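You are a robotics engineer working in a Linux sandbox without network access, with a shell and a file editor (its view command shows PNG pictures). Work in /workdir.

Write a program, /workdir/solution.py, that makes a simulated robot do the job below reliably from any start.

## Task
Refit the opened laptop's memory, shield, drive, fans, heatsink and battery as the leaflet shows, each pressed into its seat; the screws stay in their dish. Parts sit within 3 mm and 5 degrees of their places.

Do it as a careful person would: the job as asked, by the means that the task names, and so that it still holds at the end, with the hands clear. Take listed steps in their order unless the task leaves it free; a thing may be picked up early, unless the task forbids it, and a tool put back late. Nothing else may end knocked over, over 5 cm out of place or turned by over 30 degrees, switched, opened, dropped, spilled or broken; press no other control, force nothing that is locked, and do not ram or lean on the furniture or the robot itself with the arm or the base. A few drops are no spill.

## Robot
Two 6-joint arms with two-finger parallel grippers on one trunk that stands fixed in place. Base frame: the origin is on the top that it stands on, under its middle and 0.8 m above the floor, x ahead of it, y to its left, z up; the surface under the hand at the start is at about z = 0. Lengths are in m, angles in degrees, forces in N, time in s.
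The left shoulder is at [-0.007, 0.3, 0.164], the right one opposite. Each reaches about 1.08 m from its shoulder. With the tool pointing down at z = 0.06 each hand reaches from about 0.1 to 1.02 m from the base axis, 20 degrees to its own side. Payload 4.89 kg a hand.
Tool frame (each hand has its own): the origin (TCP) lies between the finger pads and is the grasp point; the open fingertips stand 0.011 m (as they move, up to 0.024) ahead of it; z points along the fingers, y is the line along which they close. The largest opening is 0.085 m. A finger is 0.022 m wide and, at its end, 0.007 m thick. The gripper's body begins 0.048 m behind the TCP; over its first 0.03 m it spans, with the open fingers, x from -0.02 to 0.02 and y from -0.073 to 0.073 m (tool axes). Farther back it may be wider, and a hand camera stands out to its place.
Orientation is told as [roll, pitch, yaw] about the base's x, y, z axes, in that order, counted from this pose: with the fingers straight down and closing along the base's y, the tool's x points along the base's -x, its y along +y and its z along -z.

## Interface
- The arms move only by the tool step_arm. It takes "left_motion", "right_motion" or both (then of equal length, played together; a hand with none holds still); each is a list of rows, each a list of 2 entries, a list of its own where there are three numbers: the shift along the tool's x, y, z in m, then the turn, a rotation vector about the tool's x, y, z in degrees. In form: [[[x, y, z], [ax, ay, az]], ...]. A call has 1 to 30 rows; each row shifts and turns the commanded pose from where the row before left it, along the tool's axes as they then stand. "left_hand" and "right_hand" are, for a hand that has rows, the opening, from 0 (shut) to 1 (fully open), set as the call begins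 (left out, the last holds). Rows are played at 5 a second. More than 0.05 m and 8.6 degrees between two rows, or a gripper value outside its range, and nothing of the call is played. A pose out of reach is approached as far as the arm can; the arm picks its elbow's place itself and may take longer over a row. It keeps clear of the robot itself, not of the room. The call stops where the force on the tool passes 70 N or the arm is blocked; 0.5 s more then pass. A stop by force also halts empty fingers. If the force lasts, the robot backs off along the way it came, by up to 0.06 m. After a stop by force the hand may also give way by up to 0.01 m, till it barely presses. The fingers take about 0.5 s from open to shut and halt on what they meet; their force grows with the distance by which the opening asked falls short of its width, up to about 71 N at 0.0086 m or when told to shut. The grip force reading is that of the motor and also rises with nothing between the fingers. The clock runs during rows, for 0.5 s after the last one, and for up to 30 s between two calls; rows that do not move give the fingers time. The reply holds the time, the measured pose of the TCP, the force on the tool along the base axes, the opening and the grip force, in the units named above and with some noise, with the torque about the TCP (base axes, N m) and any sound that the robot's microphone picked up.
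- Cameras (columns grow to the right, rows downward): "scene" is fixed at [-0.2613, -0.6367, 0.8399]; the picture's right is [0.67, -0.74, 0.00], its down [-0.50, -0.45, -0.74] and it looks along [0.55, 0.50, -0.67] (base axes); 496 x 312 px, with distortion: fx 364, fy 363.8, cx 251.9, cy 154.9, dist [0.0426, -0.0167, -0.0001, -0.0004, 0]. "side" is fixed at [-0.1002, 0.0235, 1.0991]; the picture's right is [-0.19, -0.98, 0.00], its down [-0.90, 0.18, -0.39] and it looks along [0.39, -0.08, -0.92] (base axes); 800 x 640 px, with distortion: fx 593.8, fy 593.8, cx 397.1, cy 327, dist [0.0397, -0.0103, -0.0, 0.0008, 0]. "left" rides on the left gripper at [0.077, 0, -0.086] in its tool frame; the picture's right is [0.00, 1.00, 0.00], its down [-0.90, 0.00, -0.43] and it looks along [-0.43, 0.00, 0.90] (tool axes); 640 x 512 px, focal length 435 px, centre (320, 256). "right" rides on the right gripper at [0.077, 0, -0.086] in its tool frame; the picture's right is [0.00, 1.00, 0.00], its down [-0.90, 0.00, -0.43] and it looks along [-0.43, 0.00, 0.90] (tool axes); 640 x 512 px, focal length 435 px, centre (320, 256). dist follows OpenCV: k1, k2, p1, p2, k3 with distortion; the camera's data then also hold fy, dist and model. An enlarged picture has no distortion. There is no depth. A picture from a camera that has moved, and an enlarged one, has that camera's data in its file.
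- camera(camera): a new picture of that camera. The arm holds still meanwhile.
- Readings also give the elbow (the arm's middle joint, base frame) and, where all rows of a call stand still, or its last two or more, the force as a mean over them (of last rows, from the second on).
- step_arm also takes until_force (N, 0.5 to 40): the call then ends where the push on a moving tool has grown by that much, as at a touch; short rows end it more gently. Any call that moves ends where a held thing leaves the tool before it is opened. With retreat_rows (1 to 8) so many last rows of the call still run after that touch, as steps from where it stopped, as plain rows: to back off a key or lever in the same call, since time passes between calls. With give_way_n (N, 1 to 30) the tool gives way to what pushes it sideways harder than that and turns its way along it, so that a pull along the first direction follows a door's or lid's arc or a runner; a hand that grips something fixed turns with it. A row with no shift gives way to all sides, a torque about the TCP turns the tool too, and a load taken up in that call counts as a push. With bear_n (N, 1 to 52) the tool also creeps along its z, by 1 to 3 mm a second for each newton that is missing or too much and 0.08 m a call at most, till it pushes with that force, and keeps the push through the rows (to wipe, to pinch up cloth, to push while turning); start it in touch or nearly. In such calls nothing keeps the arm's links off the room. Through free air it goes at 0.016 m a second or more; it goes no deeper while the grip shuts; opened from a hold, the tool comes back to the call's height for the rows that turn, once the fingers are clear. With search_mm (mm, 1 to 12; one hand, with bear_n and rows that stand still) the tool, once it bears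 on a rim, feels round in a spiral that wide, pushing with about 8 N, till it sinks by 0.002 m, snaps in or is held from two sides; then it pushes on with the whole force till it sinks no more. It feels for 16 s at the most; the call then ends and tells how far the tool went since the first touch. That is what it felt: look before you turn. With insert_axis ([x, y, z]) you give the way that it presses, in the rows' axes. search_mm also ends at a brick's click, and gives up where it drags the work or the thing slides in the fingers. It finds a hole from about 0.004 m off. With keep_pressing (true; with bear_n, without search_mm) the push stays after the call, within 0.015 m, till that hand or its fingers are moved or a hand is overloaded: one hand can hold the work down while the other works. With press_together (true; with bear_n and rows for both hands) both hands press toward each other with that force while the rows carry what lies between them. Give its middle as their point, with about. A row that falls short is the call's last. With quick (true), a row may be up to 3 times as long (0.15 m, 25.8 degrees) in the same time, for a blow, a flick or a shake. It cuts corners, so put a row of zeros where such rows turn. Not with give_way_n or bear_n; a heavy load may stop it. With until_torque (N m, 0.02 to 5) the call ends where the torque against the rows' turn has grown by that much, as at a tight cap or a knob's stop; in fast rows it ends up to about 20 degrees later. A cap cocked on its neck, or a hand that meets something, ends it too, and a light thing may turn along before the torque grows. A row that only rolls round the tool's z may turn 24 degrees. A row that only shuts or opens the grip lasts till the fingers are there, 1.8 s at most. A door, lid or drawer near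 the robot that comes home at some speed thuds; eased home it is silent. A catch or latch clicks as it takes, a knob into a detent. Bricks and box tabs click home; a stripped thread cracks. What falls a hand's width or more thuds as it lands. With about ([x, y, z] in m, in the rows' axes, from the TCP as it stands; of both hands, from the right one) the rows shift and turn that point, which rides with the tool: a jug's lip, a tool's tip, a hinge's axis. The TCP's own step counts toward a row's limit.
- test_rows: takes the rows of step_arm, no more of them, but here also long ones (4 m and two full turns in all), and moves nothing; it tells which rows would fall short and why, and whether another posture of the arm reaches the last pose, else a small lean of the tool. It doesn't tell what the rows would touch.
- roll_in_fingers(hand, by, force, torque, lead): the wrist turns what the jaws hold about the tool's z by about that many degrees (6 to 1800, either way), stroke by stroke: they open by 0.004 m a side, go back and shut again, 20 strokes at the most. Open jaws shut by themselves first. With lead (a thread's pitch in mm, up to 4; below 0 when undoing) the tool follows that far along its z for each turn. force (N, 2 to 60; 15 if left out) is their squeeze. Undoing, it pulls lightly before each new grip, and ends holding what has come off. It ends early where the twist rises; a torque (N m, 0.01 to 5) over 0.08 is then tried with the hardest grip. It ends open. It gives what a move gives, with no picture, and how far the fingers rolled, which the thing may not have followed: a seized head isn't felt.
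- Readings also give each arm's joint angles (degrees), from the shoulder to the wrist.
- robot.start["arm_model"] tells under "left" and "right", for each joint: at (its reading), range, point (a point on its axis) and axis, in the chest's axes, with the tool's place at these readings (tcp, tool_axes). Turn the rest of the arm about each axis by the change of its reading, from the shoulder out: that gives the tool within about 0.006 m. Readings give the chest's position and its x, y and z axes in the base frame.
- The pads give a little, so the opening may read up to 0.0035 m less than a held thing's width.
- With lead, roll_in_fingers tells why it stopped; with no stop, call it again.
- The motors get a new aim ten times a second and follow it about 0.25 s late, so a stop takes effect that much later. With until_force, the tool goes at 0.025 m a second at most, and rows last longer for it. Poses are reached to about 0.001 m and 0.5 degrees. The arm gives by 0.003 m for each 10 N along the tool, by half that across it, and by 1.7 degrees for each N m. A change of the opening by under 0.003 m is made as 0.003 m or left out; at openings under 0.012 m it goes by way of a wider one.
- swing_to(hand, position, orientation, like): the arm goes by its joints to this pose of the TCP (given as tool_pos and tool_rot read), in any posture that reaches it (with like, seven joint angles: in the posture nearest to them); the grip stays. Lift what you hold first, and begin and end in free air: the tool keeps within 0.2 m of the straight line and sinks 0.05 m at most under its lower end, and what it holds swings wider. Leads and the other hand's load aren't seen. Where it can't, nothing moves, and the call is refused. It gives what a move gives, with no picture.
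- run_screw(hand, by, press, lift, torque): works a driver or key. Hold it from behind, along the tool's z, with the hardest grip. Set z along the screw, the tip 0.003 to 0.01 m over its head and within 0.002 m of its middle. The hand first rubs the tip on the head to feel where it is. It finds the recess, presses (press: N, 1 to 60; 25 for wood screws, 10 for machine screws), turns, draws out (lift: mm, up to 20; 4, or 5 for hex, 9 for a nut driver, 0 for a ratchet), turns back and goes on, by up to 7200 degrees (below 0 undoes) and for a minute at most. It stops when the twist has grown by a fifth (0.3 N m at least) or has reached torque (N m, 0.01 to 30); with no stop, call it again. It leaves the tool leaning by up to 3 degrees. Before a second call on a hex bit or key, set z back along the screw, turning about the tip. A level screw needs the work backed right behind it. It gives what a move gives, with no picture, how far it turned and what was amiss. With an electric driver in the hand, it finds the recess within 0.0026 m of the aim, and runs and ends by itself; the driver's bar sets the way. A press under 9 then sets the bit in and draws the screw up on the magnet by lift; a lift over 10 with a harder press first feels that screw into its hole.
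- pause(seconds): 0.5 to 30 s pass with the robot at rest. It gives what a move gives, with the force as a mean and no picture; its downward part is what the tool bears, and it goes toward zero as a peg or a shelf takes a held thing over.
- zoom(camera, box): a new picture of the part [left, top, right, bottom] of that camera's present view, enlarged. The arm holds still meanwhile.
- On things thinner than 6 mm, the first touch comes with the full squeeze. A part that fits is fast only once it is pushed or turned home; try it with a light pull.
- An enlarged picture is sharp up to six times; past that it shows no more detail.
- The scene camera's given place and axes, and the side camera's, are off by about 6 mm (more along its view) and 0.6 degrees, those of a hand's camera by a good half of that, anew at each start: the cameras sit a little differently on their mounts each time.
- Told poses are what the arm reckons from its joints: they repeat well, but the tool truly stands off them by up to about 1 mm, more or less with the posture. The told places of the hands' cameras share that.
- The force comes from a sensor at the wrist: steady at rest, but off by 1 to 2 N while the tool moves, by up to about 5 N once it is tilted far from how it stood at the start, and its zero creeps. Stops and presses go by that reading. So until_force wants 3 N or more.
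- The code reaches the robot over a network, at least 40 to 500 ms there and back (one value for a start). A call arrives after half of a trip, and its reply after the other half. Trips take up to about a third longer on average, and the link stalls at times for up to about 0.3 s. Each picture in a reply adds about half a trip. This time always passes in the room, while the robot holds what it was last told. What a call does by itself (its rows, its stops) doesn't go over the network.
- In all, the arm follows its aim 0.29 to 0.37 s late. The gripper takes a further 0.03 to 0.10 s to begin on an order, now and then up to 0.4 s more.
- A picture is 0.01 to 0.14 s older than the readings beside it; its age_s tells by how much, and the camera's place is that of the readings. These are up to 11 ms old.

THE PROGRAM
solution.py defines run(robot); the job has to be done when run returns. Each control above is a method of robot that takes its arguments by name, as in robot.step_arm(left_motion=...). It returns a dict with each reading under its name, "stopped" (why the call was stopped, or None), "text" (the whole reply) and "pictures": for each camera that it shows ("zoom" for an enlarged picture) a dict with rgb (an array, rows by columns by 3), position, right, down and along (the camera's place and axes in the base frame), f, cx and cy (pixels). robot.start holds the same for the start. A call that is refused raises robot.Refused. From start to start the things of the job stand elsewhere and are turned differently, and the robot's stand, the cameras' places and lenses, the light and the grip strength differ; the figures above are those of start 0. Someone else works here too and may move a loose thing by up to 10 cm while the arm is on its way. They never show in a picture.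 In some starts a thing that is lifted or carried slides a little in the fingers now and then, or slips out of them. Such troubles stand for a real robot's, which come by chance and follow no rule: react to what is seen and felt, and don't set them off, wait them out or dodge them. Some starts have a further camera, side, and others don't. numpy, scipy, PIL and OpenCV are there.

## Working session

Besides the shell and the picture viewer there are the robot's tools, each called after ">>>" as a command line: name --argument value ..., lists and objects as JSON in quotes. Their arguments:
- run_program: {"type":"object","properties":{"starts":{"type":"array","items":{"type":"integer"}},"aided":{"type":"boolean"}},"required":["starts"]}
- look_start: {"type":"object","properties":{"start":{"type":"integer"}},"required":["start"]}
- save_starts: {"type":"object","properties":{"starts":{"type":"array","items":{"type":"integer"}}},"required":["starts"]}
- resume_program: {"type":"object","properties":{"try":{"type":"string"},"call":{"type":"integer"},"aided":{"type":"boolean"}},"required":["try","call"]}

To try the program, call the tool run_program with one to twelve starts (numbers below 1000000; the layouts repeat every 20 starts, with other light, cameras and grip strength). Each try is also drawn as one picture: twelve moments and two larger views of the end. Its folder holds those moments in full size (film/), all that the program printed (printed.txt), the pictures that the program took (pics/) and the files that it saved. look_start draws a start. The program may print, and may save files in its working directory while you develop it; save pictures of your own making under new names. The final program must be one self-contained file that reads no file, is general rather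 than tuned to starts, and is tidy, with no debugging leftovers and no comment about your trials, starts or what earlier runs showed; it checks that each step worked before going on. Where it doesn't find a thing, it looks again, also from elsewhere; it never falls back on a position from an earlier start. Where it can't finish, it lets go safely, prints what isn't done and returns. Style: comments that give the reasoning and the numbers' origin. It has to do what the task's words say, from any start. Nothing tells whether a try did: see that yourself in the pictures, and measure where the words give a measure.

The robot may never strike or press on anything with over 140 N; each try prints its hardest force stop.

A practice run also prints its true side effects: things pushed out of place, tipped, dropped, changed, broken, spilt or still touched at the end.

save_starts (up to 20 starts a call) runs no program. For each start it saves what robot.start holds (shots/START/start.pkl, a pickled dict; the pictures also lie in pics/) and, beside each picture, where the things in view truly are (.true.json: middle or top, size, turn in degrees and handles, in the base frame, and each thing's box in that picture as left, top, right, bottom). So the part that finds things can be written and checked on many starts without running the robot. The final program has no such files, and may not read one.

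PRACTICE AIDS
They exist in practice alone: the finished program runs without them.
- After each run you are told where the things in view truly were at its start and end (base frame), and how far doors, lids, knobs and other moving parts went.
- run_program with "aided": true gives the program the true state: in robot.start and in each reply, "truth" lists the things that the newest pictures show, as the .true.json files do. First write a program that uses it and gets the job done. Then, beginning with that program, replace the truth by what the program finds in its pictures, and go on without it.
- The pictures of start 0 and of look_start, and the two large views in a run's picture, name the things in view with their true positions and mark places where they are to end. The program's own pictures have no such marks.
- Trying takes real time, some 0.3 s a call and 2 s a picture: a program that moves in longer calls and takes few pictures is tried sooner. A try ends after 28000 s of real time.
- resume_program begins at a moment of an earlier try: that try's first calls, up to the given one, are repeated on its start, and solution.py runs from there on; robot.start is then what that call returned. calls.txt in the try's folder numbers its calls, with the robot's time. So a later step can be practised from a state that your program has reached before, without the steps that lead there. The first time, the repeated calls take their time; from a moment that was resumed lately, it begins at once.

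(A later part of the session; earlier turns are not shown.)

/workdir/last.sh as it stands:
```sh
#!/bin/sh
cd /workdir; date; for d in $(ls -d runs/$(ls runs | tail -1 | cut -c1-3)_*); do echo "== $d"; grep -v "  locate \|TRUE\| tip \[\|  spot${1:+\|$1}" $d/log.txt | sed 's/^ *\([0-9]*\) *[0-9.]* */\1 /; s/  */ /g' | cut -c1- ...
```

>>> resume_program --try "runs/064_start6" --call 485

```text
start 6: the program ran to its end; ended at 1227 s after 122 calls; force stops 0; side effects: none; picture: runs/071_start6/film.png
truly, at the start (base frame, m): memory module middle [0.235, 0.12, 0.016], turned -90.0 degrees; memory shield middle [0.17, 0.12, 0.013], turned -90.0 degrees; teal ssd middle [0.203, 0.025, 0.016], turned 0.0 degrees; brown cooling fan middle [0.191, 0.317, 0.018], turned -90.0 degrees; black cooling fan middle [0.195, 0.227, 0.018], turned -90.0 degrees; heatsink middle [0.342, 0.181, 0.016], turned -90.0 degrees; laptop battery middle [0.548, -0.434, 0.003], turned 95.0 degrees; red antenna lead middle [0.362, -0.503, 0.045], turned to 150.0 degrees (shut 0.0, open 150.0); keyboard ribbon cable middle [0.338, -0.314, 0.009], turned to -0.0 degrees (shut 0.0, open 50.0); sensor ribbon cable middle [0.327, -0.35, 0.01], turned to -0.0 degrees (shut 0.0, open 50.0); usb board ribbon cable middle [0.331, -0.38, 0.009], turned to -0.0 degrees (shut 0.0, open 50.0); backlight ribbon cable middle [0.326, -0.339, 0.01], turned to -0.0 degrees (shut 0.0, open 50.0); keyboard connector latch middle [0.314, -0.314, 0.012], turned to -0.0 degrees (shut 0.0, open 90.0); touchpad ribbon cable middle [0.338, -0.276, 0.009], turned to -0.0 degrees (shut 0.0, open 50.0); bit magnetiser middle [0.435, -0.021, 0.01], turned -90.0 degrees; laptop lid middle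 [0.299, -0.3, 0.003], turned to -0.0 degrees (shut 0.0, open 135.0)
truly, at the end (base frame, m): memory shield middle [0.224, -0.269, 0.012], turned -90.0 degrees; teal ssd middle [0.189, -0.303, 0.012], turned -90.0 degrees; brown cooling fan middle [0.271, -0.182, 0.011], turned -90.0 degrees; black cooling fan middle [0.274, -0.408, 0.011], turned -90.0 degrees; heatsink middle [0.262, -0.301, 0.013], turned -90.0 degrees; laptop battery middle [0.548, -0.434, 0.003], turned 95.0 degrees; white antenna lead middle [0.271, -0.104, 0.005], turned to 0.0 degrees (shut 0.0, open 150.0); left fan wheel middle [0.283, -0.18, 0.011], turned to -0.1 degrees (shut 0.0, open 360.0); audio board connector latch middle [0.314, -0.218, 0.012], turned to -0.0 degrees (shut 0.0, open 90.0); audio board ribbon cable middle [0.325, -0.217, 0.01], turned to -0.0 degrees (shut 0.0, open 50.0); red screwdriver middle [0.33, -0.062, 0.007], turned 98.0 degrees; touchpad connector latch middle [0.314, -0.276, 0.012], turned to -0.0 degrees (shut 0.0, open 90.0); touchpad ribbon cable middle [0.338, -0.276, 0.009], turned to -0.0 degrees (shut 0.0, open 50.0); opened laptop middle [0.298, -0.3, 0.012], turned -90.0 degrees; laptop lid middle [0.299, -0.3, 0.003], turned to -0.0 degrees (shut 0.0, open 135.0); keyboard connector latch middle [0.315, -0.314, 0.012], turned to -0.0 degrees (shut 0.0, open 90.0)
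truly, parts that move: red antenna lead turns from 0 (shut) to 150 (open) degrees: 150 at the start, 150 to 150 on the way, 150 at the end; keyboard ribbon cable turns from 0 (shut) to 50 (open) degrees: -0 at the start, -0 to -0 on the way, -0 at the end; sensor ribbon cable turns from 0 (shut) to 50 (open) degrees: -0 at the start, -0 to -0 on the way, -0 at the end; usb board ribbon cable turns from 0 (shut) to 50 (open) degrees: -0 at the start, -0 to -0 on the way, 0 at the end; backlight ribbon cable turns from 0 (shut) to 50 (open) degrees: -0 at the start, -0 to -0 on the way, -0 at the end; keyboard connector latch turns from 0 (shut) to 90 (open) degrees: -0 at the start, -0 to -0 on the way, -0 at the end; touchpad ribbon cable turns from 0 (shut) to 50 (open) degrees: -0 at the start, -0 to -0 on the way, -0 at the end; laptop lid turns from 0 (shut) to 135 (open) degrees: -0 at the start, -0 to -0 on the way, -0 at the end
real 375 s; 0 troubles; ssssspspsps 5 seated
```

```bash
cd /workdir && W=200 ./last.sh " offset\|>> " | uniq -f1
```

```text
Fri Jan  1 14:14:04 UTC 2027
== runs/071_start6
497 TWO right on L [ 278.58 -135.46 79.03] [0.2, 0.7, 1.2] R 15.58 [-0.8, 0.5, 3.6] []
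503 TWO (18, 165, 0.3) L [ 278.88 -135.36 18.73] [0.0, 0.2, 1.1] R 16.28 [-0.1, -0.1, 1.0] []
505 TWO 10 L [ 278.93 -135.24 17.63] [-1.1, -0.3, 8.0] R 16.38 [-0.6, -0.9, 1.4] []
507 TWO 20 L [ 278.91 -135.32 17.33] [-0.3, 0.3, 19.1] R 16.28 [-0.4, -1.0, 2.0] []
509 TWO 35 L [ 278.78 -135.41 16.83] [0.3, 1.3, 34.8] R 16.98 [-1.2, -0.6, 3.9] []
511 TWO 52 L [ 278.73 -135.47 16.34] [-0.4, 1.9, 52.2] R 17.28 [-1.7, -0.2, 4.7] []
513 TWO 25 L [ 278.84 -135.09 17.53] [2.1, 1.9, 25.7] R 16.78 [-0.6, -0.8, 3.6] []
515 TWO 10 L [ 278.75 -135.01 17.83] [1.8, 0.0, 9.8] R 16.18 [-0.3, -0.7, 1.5] []
517 TWO 2 L [ 278.61 -134.22 17.73] [-0.4, 0.8, 2.7] R 16.08 [0.0, -0.8, 1.2] []
525 TWO (45, 166, 0.3) L [ 305.46 -134.24 18.13] [-0.3, 0.6, 1.2] R 16.18 [0.2, 0.0, 0.7] []
527 TWO 10 L [ 305.5 -134.23 17.73] [-1.3, -0.3, 9.9] R 16.18 [0.1, -0.3, 0.6] []
529 TWO 20 L [ 305.48 -134.23 17.63] [0.0, 2.3, 19.1] R 16.28 [0.0, -0.5, 0.8] []
531 TWO 35 L [ 305.67 -134.29 17.43] [0.0, 1.5, 34.1] R 16.68 [-0.2, -0.4, 2.2] []
533 TWO 52 L [ 305.65 -134.26 17.23] [-0.2, 0.5, 51.5] R 17.18 [-0.5, 0.1, 3.8] []
535 TWO 25 L [ 305.57 -134.29 17.53] [1.8, -1.3, 24.7] R 16.38 [0.1, -0.2, 1.6] []
537 TWO 10 L [ 305.24 -133.93 17.73] [1.5, -0.2, 9.7] R 16.08 [-0.1, -0.1, 0.7] []
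539 TWO 2 L [ 304.66 -133.34 18.03] [-0.2, 0.6, 1.0] R 16.08 [0.5, 0.0, 0.5] []
550 TWO (-20, 163, 0.3) L [ 240.36 -137.04 18.03] [0.2, 0.9, 1.0] R 16.08 [0.3, 0.2, 0.7] []
552 TWO 10 L [ 240.4 -137.13 17.53] [-0.7, 0.2, 9.9] R 16.38 [0.0, -0.2, 1.7] []
554 TWO 20 L [ 240.19 -137.1 16.13] [-0.4, 2.0, 19.5] R 17.08 [-0.3, -0.1, 3.5] []
556 TWO 35 L [ 240.22 -137.27 15.43] [-0.3, 1.8, 35.7] R 17.28 [-0.7, -0.3, 3.7] []
558 TWO 52 L [ 240.2 -137.33 15.24] [-2.2, 1.3, 53.6] R 17.28 [-0.7, 0.0, 3.6] []
560 TWO 25 L [ 240.13 -137.29 15.54] [2.1, -0.8, 25.7] R 17.08 [-0.8, 0.1, 3.5] []
562 TWO 10 L [ 240.4 -137.12 17.73] [1.8, -0.2, 9.9] R 16.58 [0.1, -0.6, 2.1] []
564 TWO 2 L [ 239.62 -136.34 17.93] [-0.1, 0.7, 1.1] R 15.88 [0.5, -0.2, 0.7] []
572 TWO (-44, 125, -0.6) L [ 217.26 -176.08 17.63] [0.2, 0.6, 0.6] R 15.88 [0.3, 0.1, 0.8] []
574 TWO 10 L [ 217.3 -176.17 17.23] [-1.0, -0.1, 9.5] R 15.98 [0.2, -0.3, 1.2] []
576 TWO 20 L [ 217.18 -175.97 15.13] [0.3, 2.7, 19.4] R 16.78 [0.2, -0.1, 2.7] []
578 TWO 35 L [ 217.17 -176.03 14.83] [-1.9, 3.0, 36.0] R 16.78 [0.2, -0.1, 2.3] []
580 TWO 52 L [ 217.19 -176.04 14.64] [-1.4, 2.1, 53.3] R 16.78 [0.1, 0.0, 2.1] []
582 TWO 25 L [ 217.09 -176.02 15.03] [-0.4, -0.3, 23.9] R 16.78 [-0.3, 0.1, 2.5] []
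584 TWO 10 L [ 217.21 -176.15 17.23] [1.6, 0.8, 11.7] R 16.38 [0.1, 0.1, 1.5] []
586 TWO 2 L [ 216.43 -175.13 17.43] [-0.1, 0.4, 0.7] R 16.18 [0.4, 0.2, 0.8] []
598 INSPECT heatsink left (-0.04 -0.52 2.35 | 0.53 0.77 -0.24)
607 TAP (18, 165, 0.3) 17.91 []
```

```bash
cd /workdir && ls && wc -l src/* && cat src/e_job.py
```

```text
ba.py
ba_bat.pkl
ba_lap.pkl
ba_parts.pkl
dv.py
e1.py
e10.py
e11.py
e12.py
e13.py
e14.py
e2.py
e3.py
e4.py
e5.py
e6.py
e7.py
e8.py
e9.py
exp.py
extra.py
goon.py
hm.py
last.sh
lg.sh
log.txt
mk.sh
mk1.py
mk2.py
mk3.py
mont.py
olib.py
or2.py
pics
po.pkl
rb.py
res.py
rf.py
rf1.py
rf2.py
rf3.py
rf4.py
rf5.py
rk.py
rm.py
runs
shots
solution.py
src
src_bak_0700
src_bak_1040
start0
sv.py
t1.py
t2.py
t3.py
t4.pkl
t4.py
t5.py
t6.py
t7.py
t8.py
tab.py
v
xlib.py
   78 src/a_head.py
   45 src/b_draw0.py
  106 src/b_draw1.py
  174 src/c_vision.py
  230 src/d_arm.py
  480 src/e_job.py
  165 src/m0.py
  260 src/z_dev.py
 1538 total
# ---------------------------------------------------------------- the parts
# Outlines alone fit look-alikes too (a blue module, a black drive, the shield's own bed), and fit either way round.
# These tests tell them apart; each ratio lies between what the thing itself gives and what they give.

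def green_board(colours):
    red, green, blue = np.median(colours(-10, -6, -25, 25), 0)
    return green > 1.1 * max(red, blue)


def teal_with_contacts(colours):
    red, green, blue = np.median(colours(-4, 4, -25, 25), 0)
    return min(green, blue) > 1.3 * red and np.median(colours(-8, 8, 38.3, 38.8)[:, 0]) > 1.5 * red


def plain_with_mark(colours):
    lid = colours(-16, -2, -30, 30).mean(1)
    mark, around = colours(3, 7, -8.5, -5.5), colours(-1, 11, -13, -1)
    return lid.std() < 0.15 * lid.mean() and np.median(mark) < 0.95 * np.median(around)


def brown_plate(colours):
    plate, hub = np.median(colours(-42, -28, -12, 12), 0), np.median(colours(-7, 7, -7, 7), 0)
    return plate[0] / plate[2] > 1.17 * hub[0] / hub[2]  # against the grey hub, which shares the light's colour


def black_plate(colours):
    return not brown_plate(colours)


def dark_with_label(colours):
    body = [np.median(colours(-25, 25, y, y + 5)) for y in (-139, -90, 134)]  # beyond and before the label, other end
    return np.median(colours(-12, 12, -127, -97)) > 2 * max(body)


class Part:
    """Lengths are given in mm.

    seat: x, y, z and yaw of the part in the laptop, once it has snapped in. grip: x, y and yaw of the hand on it.
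    width: between the pads there. squeeze: how much narrower the jaws are asked to be, at about 7 N a millimetre.
    release: the height over the seat at which the fingertips are just clear of what stands beside it.
    middle: where to push it home. ends: what has to be tucked in before. beside: the parts that it can lever out.
    carry: the height of its top on the way. slides: near its seat there is no room to grip it again.
    """

    def __init__(self, name, drawing, test, seat, grip, width, release, middle=(0, 0, 0), ends=(), beside=(),
                 squeeze=2.8, carry=52, slides=False):
        self.name, self.drawing, self.test, self.beside, self.slides = name, drawing, test, beside, slides
        self.seat = level(np.multiply(seat[:3], MM), seat[3])
        self.grip = level((grip[0] * MM, grip[1] * MM, -OVERLAP), grip[2])
        self.width, self.squeeze, self.release, self.carry = np.multiply((width, squeeze, release, carry), MM)
        self.middle, self.ends = np.multiply(middle, MM), np.multiply(ends, MM)

    def miss(self, offset):
        """How far an offset from its seat puts its worst corner aside."""
        return np.linalg.norm((carry(offset, self.drawing.outline) - self.drawing.outline)[:, :2], axis=1).max()

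    def hold(self, turn, lean):
        """The hand's pose in the part's frame, turned half round or not, and leaning about the closing line."""
        # A leaning finger reaches down with one corner; the strip of pad that meets the part is centred on the grip.
        strip = np.sign(lean) * min(FINGER, OVERLAP / np.tan(np.radians(abs(lean) or 1))) / 2
        return self.grip @ level((0, 0, 0), turn) @ frame((strip, 0, 0)) @ on_tips(lean, self.width)

    def looks_right(self, view, pose):
        return self.test is None or self.test(lambda *patch: view.colours(pose, *patch))


def on_tips(lean, width):
    """The pose of a leaning hand whose fingertips' lowest edge is at the origin."""
    return frame(turn=(0, lean, 0)) @ frame((-np.sign(lean) * FINGER / 2, 0, tip_ahead(width)))


OVERLAP = 0.0043  # of the fingertips below a part's top: under 3 mm they slide off, and its rest is 5 mm down

FANS = [Part('brown fan', BROWN_FAN, brown_plate, (-16.2, 119.2, 14, 0.9), (-6.2, -2.7, 1.2), 69.3, 1, (-28, 0, 0)),
        Part('black fan', BLACK_FAN, black_plate, (-17.6, -115.5, 14, 0.1), (-6.2, 2.3, -1.5), 70.8, 1, (-28, 0, 0))]

# In the leaflet's order. Seats: screw holes over their bosses, the rest as the leaflet's view from above has them.
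PARTS = [
    Part('memory', MEMORY, green_board, (-72.9, 29.9, 12.1, 0.2), (0, 0, 0), 67.2, 4, (2, 0, 0.9), slides=True),
    Part('drive', DRIVE, teal_with_contacts, (-111.1, -4.3, 12.8, 0.2), (0, 0, 0), 80, 5.5, (3, 0, 0), slides=True),
    Part('shield', SHIELD, plain_with_mark, (-74.9, 29.9, 14.4, 0), (0, 0, 0), 74, 2, slides=True),
    *FANS,
    # The heatsink's fins go between the fans and the side walls with only 0.3 mm to spare.
    Part('heatsink', HEATSINK, None, (-37.9, -1.4, 14.1, 0.3), (-44.1, -86, 90.6), 16, 2.1, (12.5, 5, 0.2),
         ends=[(18, 165, 0.3), (18, -161, 0.3)], beside=FANS, squeeze=6),
    # The battery passes over an antenna lead that stands 50 mm high.
    Part('battery', BATTERY, dark_with_label, (72.8, -3.1, 14.7, 0), (0, 0, -90), 62, 6, squeeze=5, carry=68, slides=True),
]


# ---------------------------------------------------------------- finding things

LIKELY = 0.45  # share of fitting edges worth a closer look: clutter gives about 0.4, the thing itself 0.55 to 1


class Bench:
    """What is known of the laptop and the parts, and the means to look for them."""

    def __init__(self, robot):
        self.link = Link(robot)
        self.arms = [Arm(self.link, 'left'), Arm(self.link, 'right')]
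        self.laptop = None
        self.places = {}  # where each part was last seen
        self.seated = {}  # where each fitted part sits in the laptop
        self.overviews = {}  # the latest picture of each strip of the bench
        self.searched = set()  # which part was sought in which picture

    def use(self, arm):
        if arm is not self.arm:
            self.arm.park()
            self.arm = arm
            arm.unpark()

    def covers(self, laptop):
        return [(part.drawing, laptop @ pose) for part, pose in self.seated.items()]

    def look_from(self, pose):
        self.arm.travel(pose, CLEAR, OPEN)
        return self.arm.look()

    def close_views(self, point, distance):
        """Two pictures of a point, if possible from ways 20 degrees apart, which tells its height to 0.3 mm."""
        poses = self.arm.lookouts(point, distance, (-25, 25, 0, -55, 55), (4, 12, -4, 20, -12, 28, -20, -28))
        if not poses:
            return []
        eyes = [carry(pose, CAMERA) for pose in poses]
        apart = np.minimum(np.linalg.norm(eyes - eyes[0], axis=1), distance * np.radians(20))
        return [self.look_from(poses[0]), self.look_from(poses[apart.argmax()])]

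    def overview(self, arm, y, x=0.3, lean=12):
        """A picture of half a metre of the bench, if that arm can take it."""
        pose = leaning((x, y, 0.3), 0, lean)
        if arm.reaches(pose):
            self.use(arm)
            self.overviews[arm, y, x, lean] = self.look_from(pose)
            yield self.overviews[arm, y, x, lean]

    def wide_views(self, last):
        """Pictures in which to search: round where a thing was last, those at hand, then the whole bench anew."""
        at_hand = list(self.overviews.values())
        slants = (0.3, 12), (0.3, -8), (0.24, 22)  # x and lean for the bench's middle, its back and its front
        if last is not None:
            for slant in slants:
                yield from self.overview(self.arm, last[1, 3], *slant)
        yield from reversed(at_hand)
        left, right = self.arms
        strips = [(left, -0.3), (left, 0.2), (left, 0.5), (left, 0.8), (left, -0.05), (right, -0.55), (right, -0.8)]
        for slant in slants:
            for strip in sorted(strips, key=lambda strip: strip + slant in self.overviews):
                yield from self.overview(*strip, *slant)

    def spot_laptop(self, view):
        for start in view.anywhere(LAPTOP, 0, 2):
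            pose, share = fit(LAPTOP, start, [view], self.covers(start), play=(0.006, 1.5), whole=0.3)
            if share > LIKELY:
                return pose

    def spot_part(self, part, view):
        if (part, view) in self.searched:
            return None
        self.searched.add((part, view))
        starts = [start @ level((0, 0, 0), turn) for start in view.anywhere(part.drawing, 0.015, 6) for turn in (0, 180)]
        found = [fit(part.drawing, start, [view], play=(0.006, 3), whole=0.8) for start in starts]
        found = [(pose, share) for pose, share in found if share > LIKELY and part.looks_right(view, pose)]
        return max(found, key=lambda item: item[1])[0] if found else None

    def find_laptop(self):
        last = self.laptop
        if last is None or not self.calibrate(last):
            guesses = (self.spot_laptop(view) for view in self.wide_views(last))
            if not any(self.calibrate(guess) for guess in guesses if guess is not None):
                raise Trouble('the laptop is nowhere to be seen')

    def calibrate(self, guess):
        """Measures the laptop and how the camera sits on the hand: it lies flat, in one place, in every view."""
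        arm, sightings = self.arm, []
        poses = [pose for yaw in (-70, 0, 70, -35, 35) for pose in
                 arm.lookouts(carry(guess, (-0.02, 0, 0.01)), 0.25, [yaw], (12, 20, 28, 4, -4, -12, -20))[:1]]
        for view in map(self.look_from, poses[:3]):
            seen, share = locate(LAPTOP, guess, [view], 0.02, 4, self.covers(guess), play=(0.005, 1))
            if share > LIKELY:
                sightings.append((view.told, inverse(view.camera) @ seen))
        if len(sightings) < 3:
            return False
        corners = np.array([(x, y, 0.01) for x in (-0.08, 0.06) for y in (-0.1, 0.1)])

        def posed(x):
            return frame(x[:3] * MM, x[3:6]), level(guess[:3, 3] * [1, 1, 0] + x[6:9] * MM, yaw_of(guess) + x[9])

        def gaps(x):
            mount, laptop = posed(x)
            return np.ravel([carry(told @ mount @ seen, corners) - carry(laptop, corners) for told, seen in sightings])

        # The mount is good to about 4 mm and 0.4 degrees, a sighting to 0.4 mm, the bench's height to 0.2 mm.
        x = least_squares(lambda x: np.r_[gaps(x) / (0.4 * MM), x[:3] / 4, x[3:6] / 0.4, x[8] / 0.2], np.zeros(10)).x
        if abs(gaps(x)).max() > 0.002:  # it was moved between the pictures
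            return False
        arm.mount[:], self.laptop = posed(x)
        arm.calibrated = True
        return True

    def sight_laptop(self, views, covers):
        pose, share = locate(LAPTOP, self.laptop, views, 0.006, 2, self.covers(self.laptop) + covers,
                             play=(0.0007, 0.15), whole=0.08)
        if share < LIKELY:
            self.arm.calibrated = False  # so that it is looked for afresh
            raise Trouble('the laptop is not where it was')
        self.laptop = pose

    def plan(self, hold, poses, width):
        """The arm, and its hold(turn, lean), that reach a part at all these poses with the least lean; or no hold."""
        options = []
        for arm, turn in itertools.product(self.arms, (0, 180)):
            for lean in sorted(range(-32, 33, 2), key=abs):
                hands = [flat(pose) @ hold(turn, lean) for pose in poses]
                if all(arm.reaches(raised(hand, height), width) for hand in hands for height in (0, 0.035, 0.07)):
                    # With the camera on the robot's side of the hand it stays clear of the leaflet.
                    behind = sum(max(0, abs(yaw_of(hand)) - 100) for hand in hands)
                    cost = abs(lean) + 6 * (arm is not self.arm) + 0.2 * behind + 5 * (turn != 0)
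                    options.append((cost, arm, hold(turn, lean)))
                    break
        return min(options, key=lambda option: option[0])[1:] if options else (self.arm, None)

    def plan_carry(self, part, pose):
        return self.plan(part.hold, [pose, self.laptop @ part.seat], part.width + 0.005)

    def employ(self, arm):
        self.use(arm)
        if not arm.calibrated:
            self.find_laptop()

    def confirm(self, part, guess):
        """Close pictures of the place, and the part's pose in them, or None."""
        self.employ(self.plan_carry(part, guess)[0])
        views = self.close_views(guess[:3, 3], max(0.19, 1.6 * part.drawing.size))
        if views:
            pose, share = locate(part.drawing, guess, views, 0.015, 8, play=(0.006, 3))
            if share > LIKELY and any(part.looks_right(view, pose) for view in views):
                return views, pose
        return views, None

    def find(self, part):
        """Two close pictures of the part; its pose is then in places."""
        last = self.places.get(part)
        for guess in itertools.chain([last], (self.spot_part(part, view) for view in self.wide_views(last))):
            for _ in range(2):
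                if guess is None:
                    break
                views, pose = self.confirm(part, guess)
                if pose is not None:
                    self.places[part] = pose
                    return views
                guess = self.spot_part(part, views[0]) if views else None  # it may lie just beside
        raise Trouble(f'the {part.name} is nowhere to be seen')


# ---------------------------------------------------------------- the job

class Job(Bench):
    def __init__(self, robot):
        super().__init__(robot)
        self.taken = None  # the poses of the hand and of the part where it took what it now holds
        self.hushed = 0  # how many sounds had been heard when all parts in the laptop were last known to be fast

    def offset(self, part, pose):
        return inverse(self.laptop @ part.seat) @ pose

    def inspect(self, part):
        """Finds the part; gives two pictures of it, and its offset from its seat."""
        views = self.find(part)
        pose = self.places[part]
        if np.linalg.norm(self.offset(part, pose)[:3, 3]) < 0.03:
            self.sight_laptop(views, [(part.drawing, pose)])
        return views, self.offset(part, pose)

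    def feel(self, part):
        if abs(self.arm.width - part.width) > 0.003 or self.arm.read('grasp_force') < 3:
            raise Trouble(f'the {part.name} is not between the fingers')

    def pick(self, part, hold, views):
        """Takes the part; gives its pose in the hand's frame."""
        arm = self.arm
        arm.travel(raised(self.places[part] @ hold, 0.024), CLEAR, min(part.width + 0.009, OPEN))
        close = arm.look()
        if fit(part.drawing, self.places[part], [close])[1] < LIKELY:
            raise Trouble(f'the {part.name} is not where it was')
        pose = self.places[part] = locate(part.drawing, self.places[part], views + [close], 0.003, 3)[0]
        goal = (pose if tilt_of(pose) > 1.5 else flat(pose)) @ hold  # a lesser tilt may be the measurement's
        arm.move(raised(goal, 0.011), stride=0.004)
        arm.settle(raised(goal, 0.011))
        arm.lower(0.011)
        if arm.pose[2, 3] - goal[2, 3] > 0.004:
            raise Trouble(f'the fingers find no room beside the {part.name}')
        arm.fingers(part.width - part.squeeze)
        self.feel(part)
        self.taken = arm.pose, pose.copy()
        held = inverse(arm.pose) @ pose
        arm.shift(UP * 0.008, 0.002)
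        self.bring(part, held, raised(pose, max(0.02, part.carry - pose[2, 3])), 0.01)
        return self.sight_held(part, held, arm.look())

    def bring(self, part, held, pose, stride):
        """Moves the held part to a pose. A jolt may be taken for its loss, so the fingers are asked before giving up."""
        for _ in range(3):
            try:
                self.arm.move(pose @ inverse(held), stride=stride)
                return
            except Slip:
                pass
            finally:
                self.places[part] = self.arm.pose @ held
                self.feel(part)
        raise Trouble(f'the {part.name} keeps shifting in the fingers')

    def sight_held(self, part, held, view):
        self.feel(part)
        hand = self.arm.pose
        pose, share = locate(part.drawing, hand @ held, [view], 0.006, 6, play=(0.0005, 0.7), whole=0.1)
        if share < 0.35:
            raise Trouble(f'the {part.name} does not show in the hand as it was taken')
        return inverse(hand) @ pose

    def sight_both(self, part, held):
        """The part's pose in the hand, and the laptop's, from one picture, so that the arm's errors cancel."""
        view = self.arm.look()
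        held = self.sight_held(part, held, view)
        self.sight_laptop([view], [(part.drawing, self.arm.pose @ held)])
        return held

    def place(self, part, held):
        arm = self.arm
        start, seat = flat(arm.pose @ held), self.laptop @ part.seat
        start[2, 3] = height = max(start[2, 3], part.carry)
        # The leaflet stands just behind the laptop: first toward the robot, and any big turn over the laptop's middle.
        stops = [frame((min(0, seat[0, 3] - start[0, 3]), 0, 0)) @ start]
        if part.drawing.size > 0.1 and abs(wrap(yaw_of(start) - yaw_of(seat))) > 15:
            stops += [level((*self.laptop[:2, 3], height), yaw_of(pose)) for pose in (start, seat)]
        for stop in stops + [raised(seat, height - seat[2, 3])]:
            self.bring(part, held, stop, 0.02)
        held = self.sight_both(part, held)
        # The last 5 mm are straight down: from there on a long part's far end may touch.
        for height, slack, tries in (0.012, 0.002, 2), (0.005, 0.0009, 6):
            for attempt in range(tries):
                goal = raised(self.laptop @ part.seat, part.release + height) @ inverse(held)
                if attempt > 1:  # each approach leaves the arm up to 0.5 mm and 0.25 degrees off, anew
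                    arm.move(raised(goal, 0.004) @ level((0, 0, 0), 2 * (-1) ** attempt))
                arm.descend(goal)
                held = self.sight_both(part, held)
                offset = self.offset(part, arm.pose @ held)
                if part.miss(offset) < slack + 0.0001 * attempt:
                    break
        if arm.lower(offset[2, 3] - part.release):
            arm.shift(UP * MM)  # fingertips that bear on something would catch on it as they open
        self.places[part] = arm.pose @ held
        self.let_go()

    def let_go(self):
        """Opens only a little before rising: a finger that met the rim would push the loose laptop along."""
        self.taken = None
        self.arm.fingers(self.arm.width + 0.003)
        if self.arm.pose[2, 3] < CLEAR:
            self.arm.shift(UP * 0.04)

    def recover(self, part):
        """After a trouble: what is still held goes back to where it was taken, and the hand comes up empty."""
        arm = self.arm
        if self.taken is not None and arm.read('grasp_force') > 3:
            hand, self.places[part] = self.taken
            with contextlib.suppress(Trouble):
                arm.travel(raised(hand, 0.01), hand[2, 3] + 0.04, stride=0.02)
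            arm.lower(arm.tip[2], 0.002)
        self.let_go()

    def height(self):
        """Of the shut fingertips' lowest edge."""
        return self.arm.tip[2] - FINGER / 2 * abs(self.arm.pose[2, 0])

    def touch(self, part, spot):
        """Sets the shut fingertips on a spot of the part's top."""
        place = level(carry(self.places[part], spot), yaw_of(self.places[part]))
        arm, hold = self.plan(lambda turn, lean: level((0, 0, 0), turn) @ on_tips(lean, 0), [place], 0)
        if hold is None:
            raise Trouble(f'neither hand reaches the {part.name}')
        self.use(arm)
        arm.travel(raised(place @ hold, 0.02), CLEAR, 0)
        arm.descend(raised(place @ hold, 0.005))
        if not arm.lower(0.01):
            raise Trouble(f'the {part.name} is not under the fingers')

    def slide(self, part):
        """Draws the part to its seat under the fingertips, whose rubber holds better than what it lies on."""
        self.touch(part, part.middle)
        arm = self.arm
        goal = flat(self.laptop @ part.seat) @ inverse(flat(self.places[part])) @ arm.pose
        goal[2, 3] = arm.pose[2, 3]
        arm.move(goal, stride=0.003, **arm.bearing(4))
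        arm.shift(UP * 0.03, 0.005)

    def snapped(self):
        """Whether the newest part has snapped in beyond doubt: a pop does not tell which part came loose."""
        return self.link.sounds[self.hushed:] == ['snap']

    def press(self, part, spot, forces):
        """Pushes harder and harder until something snaps; gives the sounds, and how high the spot stood at first."""
        sounds, before = self.link.sounds, len(self.link.sounds)
        self.touch(part, spot)
        proud = self.height() - carry(self.laptop @ part.seat, spot)[2]
        for force in forces:
            self.arm.push(force)
            if self.snapped() or sounds[before:][-1:] == ['snap']:
                break
        # Eased off by steps: an arm that springs back all at once drags the part out of its seat again.
        for step in [step for step in (25, 10, 2) if step < force]:
            self.arm.push(step)
        self.arm.shift(UP * 0.03, 0.005)
        return sounds[before:], proud

    def push_home(self, part):
        """Gives whether the part is fast: it was heard to snap, or it is down and takes the full push in silence."""
        for _ in range(3):
            sounds, proud = self.press(part, part.middle, (10, 25, 50))  # push fits take up to 45 N
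            if self.snapped() or not sounds:
                return self.snapped() or proud < 1.15 * MM  # what has caught on an edge stands 2 mm proud
        return False

    def fasten(self, part, force):
        """Presses the part in, and again those beside it if there was a pop; gives whether all of them are fast."""
        for end in part.ends:
            self.press(part, end, [force])
        fast = self.push_home(part)
        if self.snapped():
            return True
        before = len(self.link.sounds)
        if 'pop' in self.link.sounds[self.hushed:]:
            for other in part.beside:
                self.places[other] = self.laptop @ self.seated[other]
                fast &= self.push_home(other)
        return fast and ('pop' not in self.link.sounds[before:] or self.push_home(part))

    def refit(self, part):
        """Looks, does what the part's place calls for, and looks again, until it is fast in its seat."""
        fast, forces = False, []
        for _ in range(16):
            try:
                views, offset = self.inspect(part)
                miss = part.miss(offset)
                if fast and miss < 0.003:
                    self.seated[part], self.hushed = part.seat @ offset, len(self.link.sounds)
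                    return
                fast = False
                if miss < 0.002 and forces:
                    fast = self.fasten(part, forces.pop(0))
                elif miss < 0.012 and part.slides:
                    forces = [20]
                    self.slide(part)
                else:
                    arm, hold = self.plan_carry(part, self.places[part])
                    if hold is None:
                        raise Trouble(f'neither hand reaches both the {part.name} and its seat')
                    if arm is self.arm:
                        forces = [20, 40] if len(part.ends) else [20]
                        self.place(part, self.pick(part, hold, views))
            except Trouble as trouble:
                print(f'{part.name}: {trouble}')
                self.recover(part)
        raise Trouble(f'the {part.name} is not seated')

    def begin(self):
        for arm in self.arms:
            arm.draw_back()
        self.arms[1].park()
        self.find_laptop()


def run(robot):
    job = Job(robot)
    job.begin()
    for part in PARTS:
        job.refit(part)
```

```bash
cd /workdir && cat src/a_head.py src/d_arm.py
```

```text
import contextlib
import itertools
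import re

import cv2
import numpy as np
from scipy import fft
from scipy.optimize import least_squares
from scipy.spatial.transform import Rotation

MM = 0.001
UP = np.array([0., 0., 1.])


class Trouble(Exception):
    """A step did not work; the message says how."""


class Slip(Trouble):
    """The robot ended a move because what it held seemed to leave the fingers."""


# ---------------------------------------------------------------- poses (4 x 4, metres, degrees)

def frame(position=(0, 0, 0), turn=(0, 0, 0)):
    """The pose with this origin, turned by this rotation vector."""
    pose = np.eye(4)
    pose[:3, :3] = Rotation.from_rotvec(turn, degrees=True).as_matrix()
    pose[:3, 3] = position
    return pose


def level(position, yaw=0.):
    return frame(position, UP * yaw)


def leaning(position, yaw, lean, roll=0.):
    """A pose from the angles in which the robot tells its tool's orientation."""
    return frame(position, Rotation.from_euler('xyz', [roll, lean, yaw], degrees=True).as_rotvec(degrees=True))


def raised(pose, height):
    return frame(UP * height) @ pose


def inverse(pose):
    return np.linalg.inv(pose)


def carry(pose, points):
    return np.asarray(points, float) @ pose[:3, :3].T + pose[:3, 3]


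def turn_of(pose):
    return Rotation.from_matrix(pose[:3, :3]).as_rotvec(degrees=True)


def yaw_of(pose):
    return np.degrees(np.arctan2(pose[1, 0], pose[0, 0]))


def tilt_of(pose):
    return np.degrees(np.arccos(min(1., pose[2, 2])))


def flat(pose):
    return level(pose[:3, 3], yaw_of(pose))


def wrap(angle):
    return (angle + 180) % 360 - 180


def tip_ahead(width):
    """How far the fingertips stand ahead of the TCP: they swing on 55 mm links (24 mm shut, 11 mm open)."""
    return np.sqrt(0.055 ** 2 - (width / 2 - 0.006) ** 2) - 0.0307


# ---------------------------------------------------------------- the arms
# A hand's frame is its tool frame turned half round y: z points up the fingers, and yaw 0, lean 0 is straight down.

TO_TOOL = np.array([-1, 1, -1])
STILL = [[0, 0, 0], [0, 0, 0]]
OPEN, FINGER = 0.085, 0.022  # the widest opening, and a finger's breadth
TOUCH = 3.5  # N, just over the force reading's error in motion
CAMERA = np.array([-0.077, 0, 0.086])  # the hand camera's place in the hand's frame
UPPER_ARM, FOREARM = 0.425, 0.392  # from the arm model
SHORTEST, LONGEST = 0.166, 0.79  # from shoulder to wrist: the elbow folds to 164 degrees, and is not to be stretched
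BERTH = 0.1  # the robot keeps a hand's camera and knuckles this far from the middle of a column or shoulder
PARKED = 165  # heading of the idle arm: 5 degrees short of its stop, with its shoulder turned away from the bench
# A shelf hangs over the bench from this x and z on; the wrist's joints are 0.06 m thick round their middles.
SHELF, ROOM = np.array([0.5, 0.48]), 0.08
CLEAR = 0.09  # TCP height at which the empty fingers pass over everything on the bench


class Link:
    """The line to the robot: its latest readings, and every sound so far."""

    def __init__(self, robot):
        self.robot, self.now, self.sounds = robot, robot.start, []

    def call(self, name, **arguments):
        try:
            reply = getattr(self.robot, name)(**arguments)
        except self.robot.Refused as refusal:
            raise Trouble(f'{name} was refused: {refusal}') from refusal
        self.now = {**self.now, **reply}
        for text in reply['text'].splitlines():
            if text.startswith('heard'):
                self.sounds += re.findall('snap|pop', text)
        return reply


class Arm:
    def __init__(self, link, name):
        self.link, self.name = link, name
        self.side = 1 if name == 'left' else -1
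        start = link.robot.start
        bases = {hand: np.add(start['chest position'], model['point'][0]) for hand, model in start['arm_model'].items()}
        self.base, self.other_base = bases[name], bases['right' if name == 'left' else 'left']
        self.mount, self.calibrated = np.eye(4), False

    def read(self, what):
        return self.link.now[f'{self.name}_{what}']

    @property
    def pose(self):
        return leaning(self.read('tool_pos'), *self.read('tool_rot')[::-1])

    @property
    def width(self):
        return self.read('grip_width')

    @property
    def tip(self):
        return carry(self.pose, -UP * tip_ahead(self.width))

    def look(self):
        picture = self.link.call('camera', camera=self.name)['pictures'][self.name]
        return View(picture, self.mount, self.pose, self.width)

    def posture(self, pose):
        """What a pose needs: the heading of the arm's plane, the span from shoulder to wrist, and room by the shelf.

        From the arm model: the wrist is 0.242 m up the hand, 0.134 m beside the arm's plane, on a 0.1 m link.
        """
        wrist = carry(pose, UP * 0.242) - self.base
        heading = np.arctan2(wrist[1], wrist[0]) + self.side * np.arcsin(min(1, 0.134 / np.hypot(*wrist[:2])))
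        ahead = np.array([np.cos(heading), np.sin(heading), 0])
        link = np.cross(np.cross(UP, ahead), pose[:3, 2])
        bend = wrist - 0.1 * link / np.linalg.norm(link)
        reach = ahead * (bend @ ahead) + UP * bend[2]
        span = np.linalg.norm(reach)
        along = np.clip((UPPER_ARM ** 2 - FOREARM ** 2 + span ** 2) / (2 * span), 0, UPPER_ARM)
        elbow = (along * reach + np.sqrt(UPPER_ARM ** 2 - along ** 2) * np.cross(reach, np.cross(UP, ahead))) / span
        joints = self.base + np.vstack([wrist, bend, np.linspace(elbow, reach, 7)])
        room = np.linalg.norm(np.maximum(SHELF - joints[:, ::2], 0), axis=1).min()
        return np.degrees(heading), span if bend @ ahead > 0.05 else 0., room

    def crowded(self, pose, width):
        """The base of the arm whose column or shoulder, 0.138 m to its side, the hand would come too close to."""
        hand = carry(pose, [CAMERA, (0, 0.03 + width / 2, 0.05), (0, -0.03 - width / 2, 0.05)])
        for base, bearing in ((self.base, self.posture(pose)[0] - 90 * self.side),
                              (self.other_base, (90 - PARKED) * self.side)):
            body = np.linspace([base, base], [base * [1, 1, 0], carry(level(base, bearing), (0.138, 0, 0))], 8)
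            if np.linalg.norm(hand[:, None] - body.reshape(-1, 3), axis=2).min() < BERTH:
                return base

    def reaches(self, pose, width=OPEN):
        heading, span, room = self.posture(pose)
        return (SHORTEST + 0.004 < span < LONGEST and abs(wrap(yaw_of(pose) - heading)) < 165 and room > ROOM + 0.004
                and self.crowded(pose, width + 0.006) is None)

    def unwound(self, pose):
        """Position, yaw, lean and roll, with the yaw counted as the last joint has to turn for it."""
        roll, lean, yaw = Rotation.from_matrix(pose[:3, :3]).as_euler('xyz', degrees=True)
        heading = self.posture(pose)[0]
        return np.r_[pose[:3, 3], heading + wrap(yaw - heading), lean, roll]

    def rows(self, rows, width=None, **options):
        """Plays the rows; gives why the robot stopped them, or None."""
        if width is not None:
            options[f'{self.name}_hand'] = float(np.clip(width / OPEN, 0, 1))
        for first in range(0, len(rows), 30):
            stopped = self.link.call('step_arm', **{f'{self.name}_motion': rows[first:first + 30]}, **options)['stopped']
            if stopped:
                return stopped

    def row(self, shift, turn=(0, 0, 0)):
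        """The row for a shift and a turn along the base's axes."""
        return [(TO_TOOL * (np.asarray(step) @ self.pose[:3, :3])).tolist() for step in (shift, turn)]

    def follow(self, poses, width=None, **options):
        start = self.pose
        steps = [inverse(a) @ b for a, b in zip([start] + poses, poses)]
        rows = [[(TO_TOOL * step[:3, 3]).tolist(), (TO_TOOL * turn_of(step)).tolist()] for step in steps]
        stopped = self.rows(rows + [STILL], width, **options) or ''
        # Out of reach the arm falls short without a word, so its arrival is checked.
        if np.linalg.norm((self.pose - poses[-1])[:3, 3]) < 0.005:
            return
        if 'left the tool' in stopped:
            raise Slip('the load shifted')
        if stopped:
            back = (start - self.pose)[:3, 3]
            self.shift(back * min(1, 0.03 / (np.linalg.norm(back) + MM)))
        raise Trouble(f'the {self.name} hand did not arrive: {stopped or "out of reach"}')

    def ease(self, pose, width):
        """Shifts a pose, a millimetre at a time, until the shelf, the robot's body and the arm's length allow it."""
        for _ in range(300):
            _, span, room = self.posture(pose)
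            base = self.base if span < SHORTEST else self.crowded(pose, width)
            if room < ROOM:
                way = np.array([-1., 0, -1])
            elif base is not None:
                way = (pose[:3, 3] - base) * [1, 1, 0]
            elif span > LONGEST + 0.015:
                way = (self.base - pose[:3, 3]) * [1, 1, 0]
            else:
                break
            pose = frame(MM * way / np.linalg.norm(way)) @ pose
        return pose

    def move(self, goal, width=None, stride=0.03, **options):
        """A move that is as straight as the arm allows."""
        start, end = self.unwound(self.pose), self.unwound(goal)
        count = max(np.linalg.norm((end - start)[:3]) / stride, np.linalg.norm((end - start)[3:]) / (200 * stride))
        steps = np.linspace(start, end, int(count) + 2)[1:]
        self.follow([self.ease(leaning(step[:3], *step[3:]), width or self.width) for step in steps], width, **options)

    def travel(self, goal, height, width=None, stride=0.03):
        """Up, across with the TCP at least this high, and down; the fingers change their opening up there."""
        for pose in self.pose, goal:
            if pose[2, 3] < height - 0.005:
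                self.move(raised(pose, height - pose[2, 3]), width if pose is goal else None, stride)
        self.move(goal, width, stride)

    def settle(self, goal):
        """The last millimetres: the arm takes aims in whole millimetres and half degrees, so only those are asked."""
        for _ in range(4):
            shift = np.round((goal - self.pose)[:3, 3] / (1.05 * MM)) * MM
            turn = np.round(turn_of(goal @ inverse(self.pose)) / 0.55) * 0.5
            if not (shift.any() or turn.any()):
                return
            self.rows([self.row(shift, turn), STILL])

    def descend(self, goal):
        """To a pose close over something: in line with it first, then down, and no farther than a touch."""
        above = raised(goal, self.pose[2, 3] - goal[2, 3])
        if np.linalg.norm((above - self.pose)[:2, 3]) > 0.002 or np.linalg.norm(turn_of(above @ inverse(self.pose))) > 1:
            self.move(above, stride=0.006)
        if not self.lower(self.pose[2, 3] - goal[2, 3], 0.003):
            self.settle(goal)

    def shift(self, way, stride=0.01, width=None, **options):
        count = int(np.linalg.norm(way) / stride) + 1
        return self.rows([self.row(np.divide(way, count))] * count, width, **options)

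    def lower(self, depth, stride=0.001):
        """Straight down by whole millimetres; gives whether it touched something on the way."""
        return depth > 0.5 * MM and bool(self.shift(-UP * round(depth, 3), stride, until_force=TOUCH))

    def bearing(self, force):
        """The options with which rows keep up a downward push."""
        return {'bear_n': force, 'insert_axis': self.row(-UP)[0]}

    def push(self, force):
        """Under load the arm spreads outward with 0.3 of the force; giving way keeps that from dragging the work."""
        self.rows([STILL] * 8, give_way_n=2, **self.bearing(force))

    def fingers(self, width):
        self.rows([STILL] * 3, width)

    def around(self, radius, bearing, height=0.28):
        return level(carry(level(self.base * [1, 1, 0], bearing), (radius, 0, height)), bearing)

    def swing(self, bearing):
        """Round its own base on a tight circle, which stays in front of the shelf and above the bench's things."""
        start = np.degrees(np.arctan2(*(self.pose[:2, 3] - self.base[:2])[::-1]))
        height = max(self.pose[2, 3], 0.12)
        self.travel(self.around(0.3, start, height), height, OPEN)
        self.move(self.around(0.3, start))
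        self.follow([self.around(0.3, step) for step in np.linspace(start, bearing, int(abs(bearing - start) / 7) + 2)[1:]])

    def park(self):
        """Out to its side, so that the other arm can work right up to this one's base."""
        self.swing(125 * self.side)
        self.move(self.around(0.45, (PARKED - 17) * self.side))  # at this radius the arm heads 17 degrees farther round

    def unpark(self):
        self.move(self.around(0.3, 125 * self.side))
        self.swing(0)

    def draw_back(self):
        """Away from the shelf, level, and outward so that the hands do not meet."""
        back = self.pose[0, 3] - 0.32
        if back > 0:
            self.shift(np.array([-back, 0.4 * back * self.side, 0]), 0.03)

    def lookouts(self, point, distance, yaws, leans):
        """The poses in reach from which the point shows above the fingers."""
        poses = [leaning((0, 0, 0), yaw, lean) for lean in leans for yaw in yaws]
        for pose in poses:
            # The upper middle of the picture lies 14 degrees ahead of the fingers' direction.
            pose[:3, 3] = point - carry(pose, CAMERA + distance * np.array([0.24, 0, -0.97]))
        return [pose for pose in poses if self.reaches(pose)]
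```

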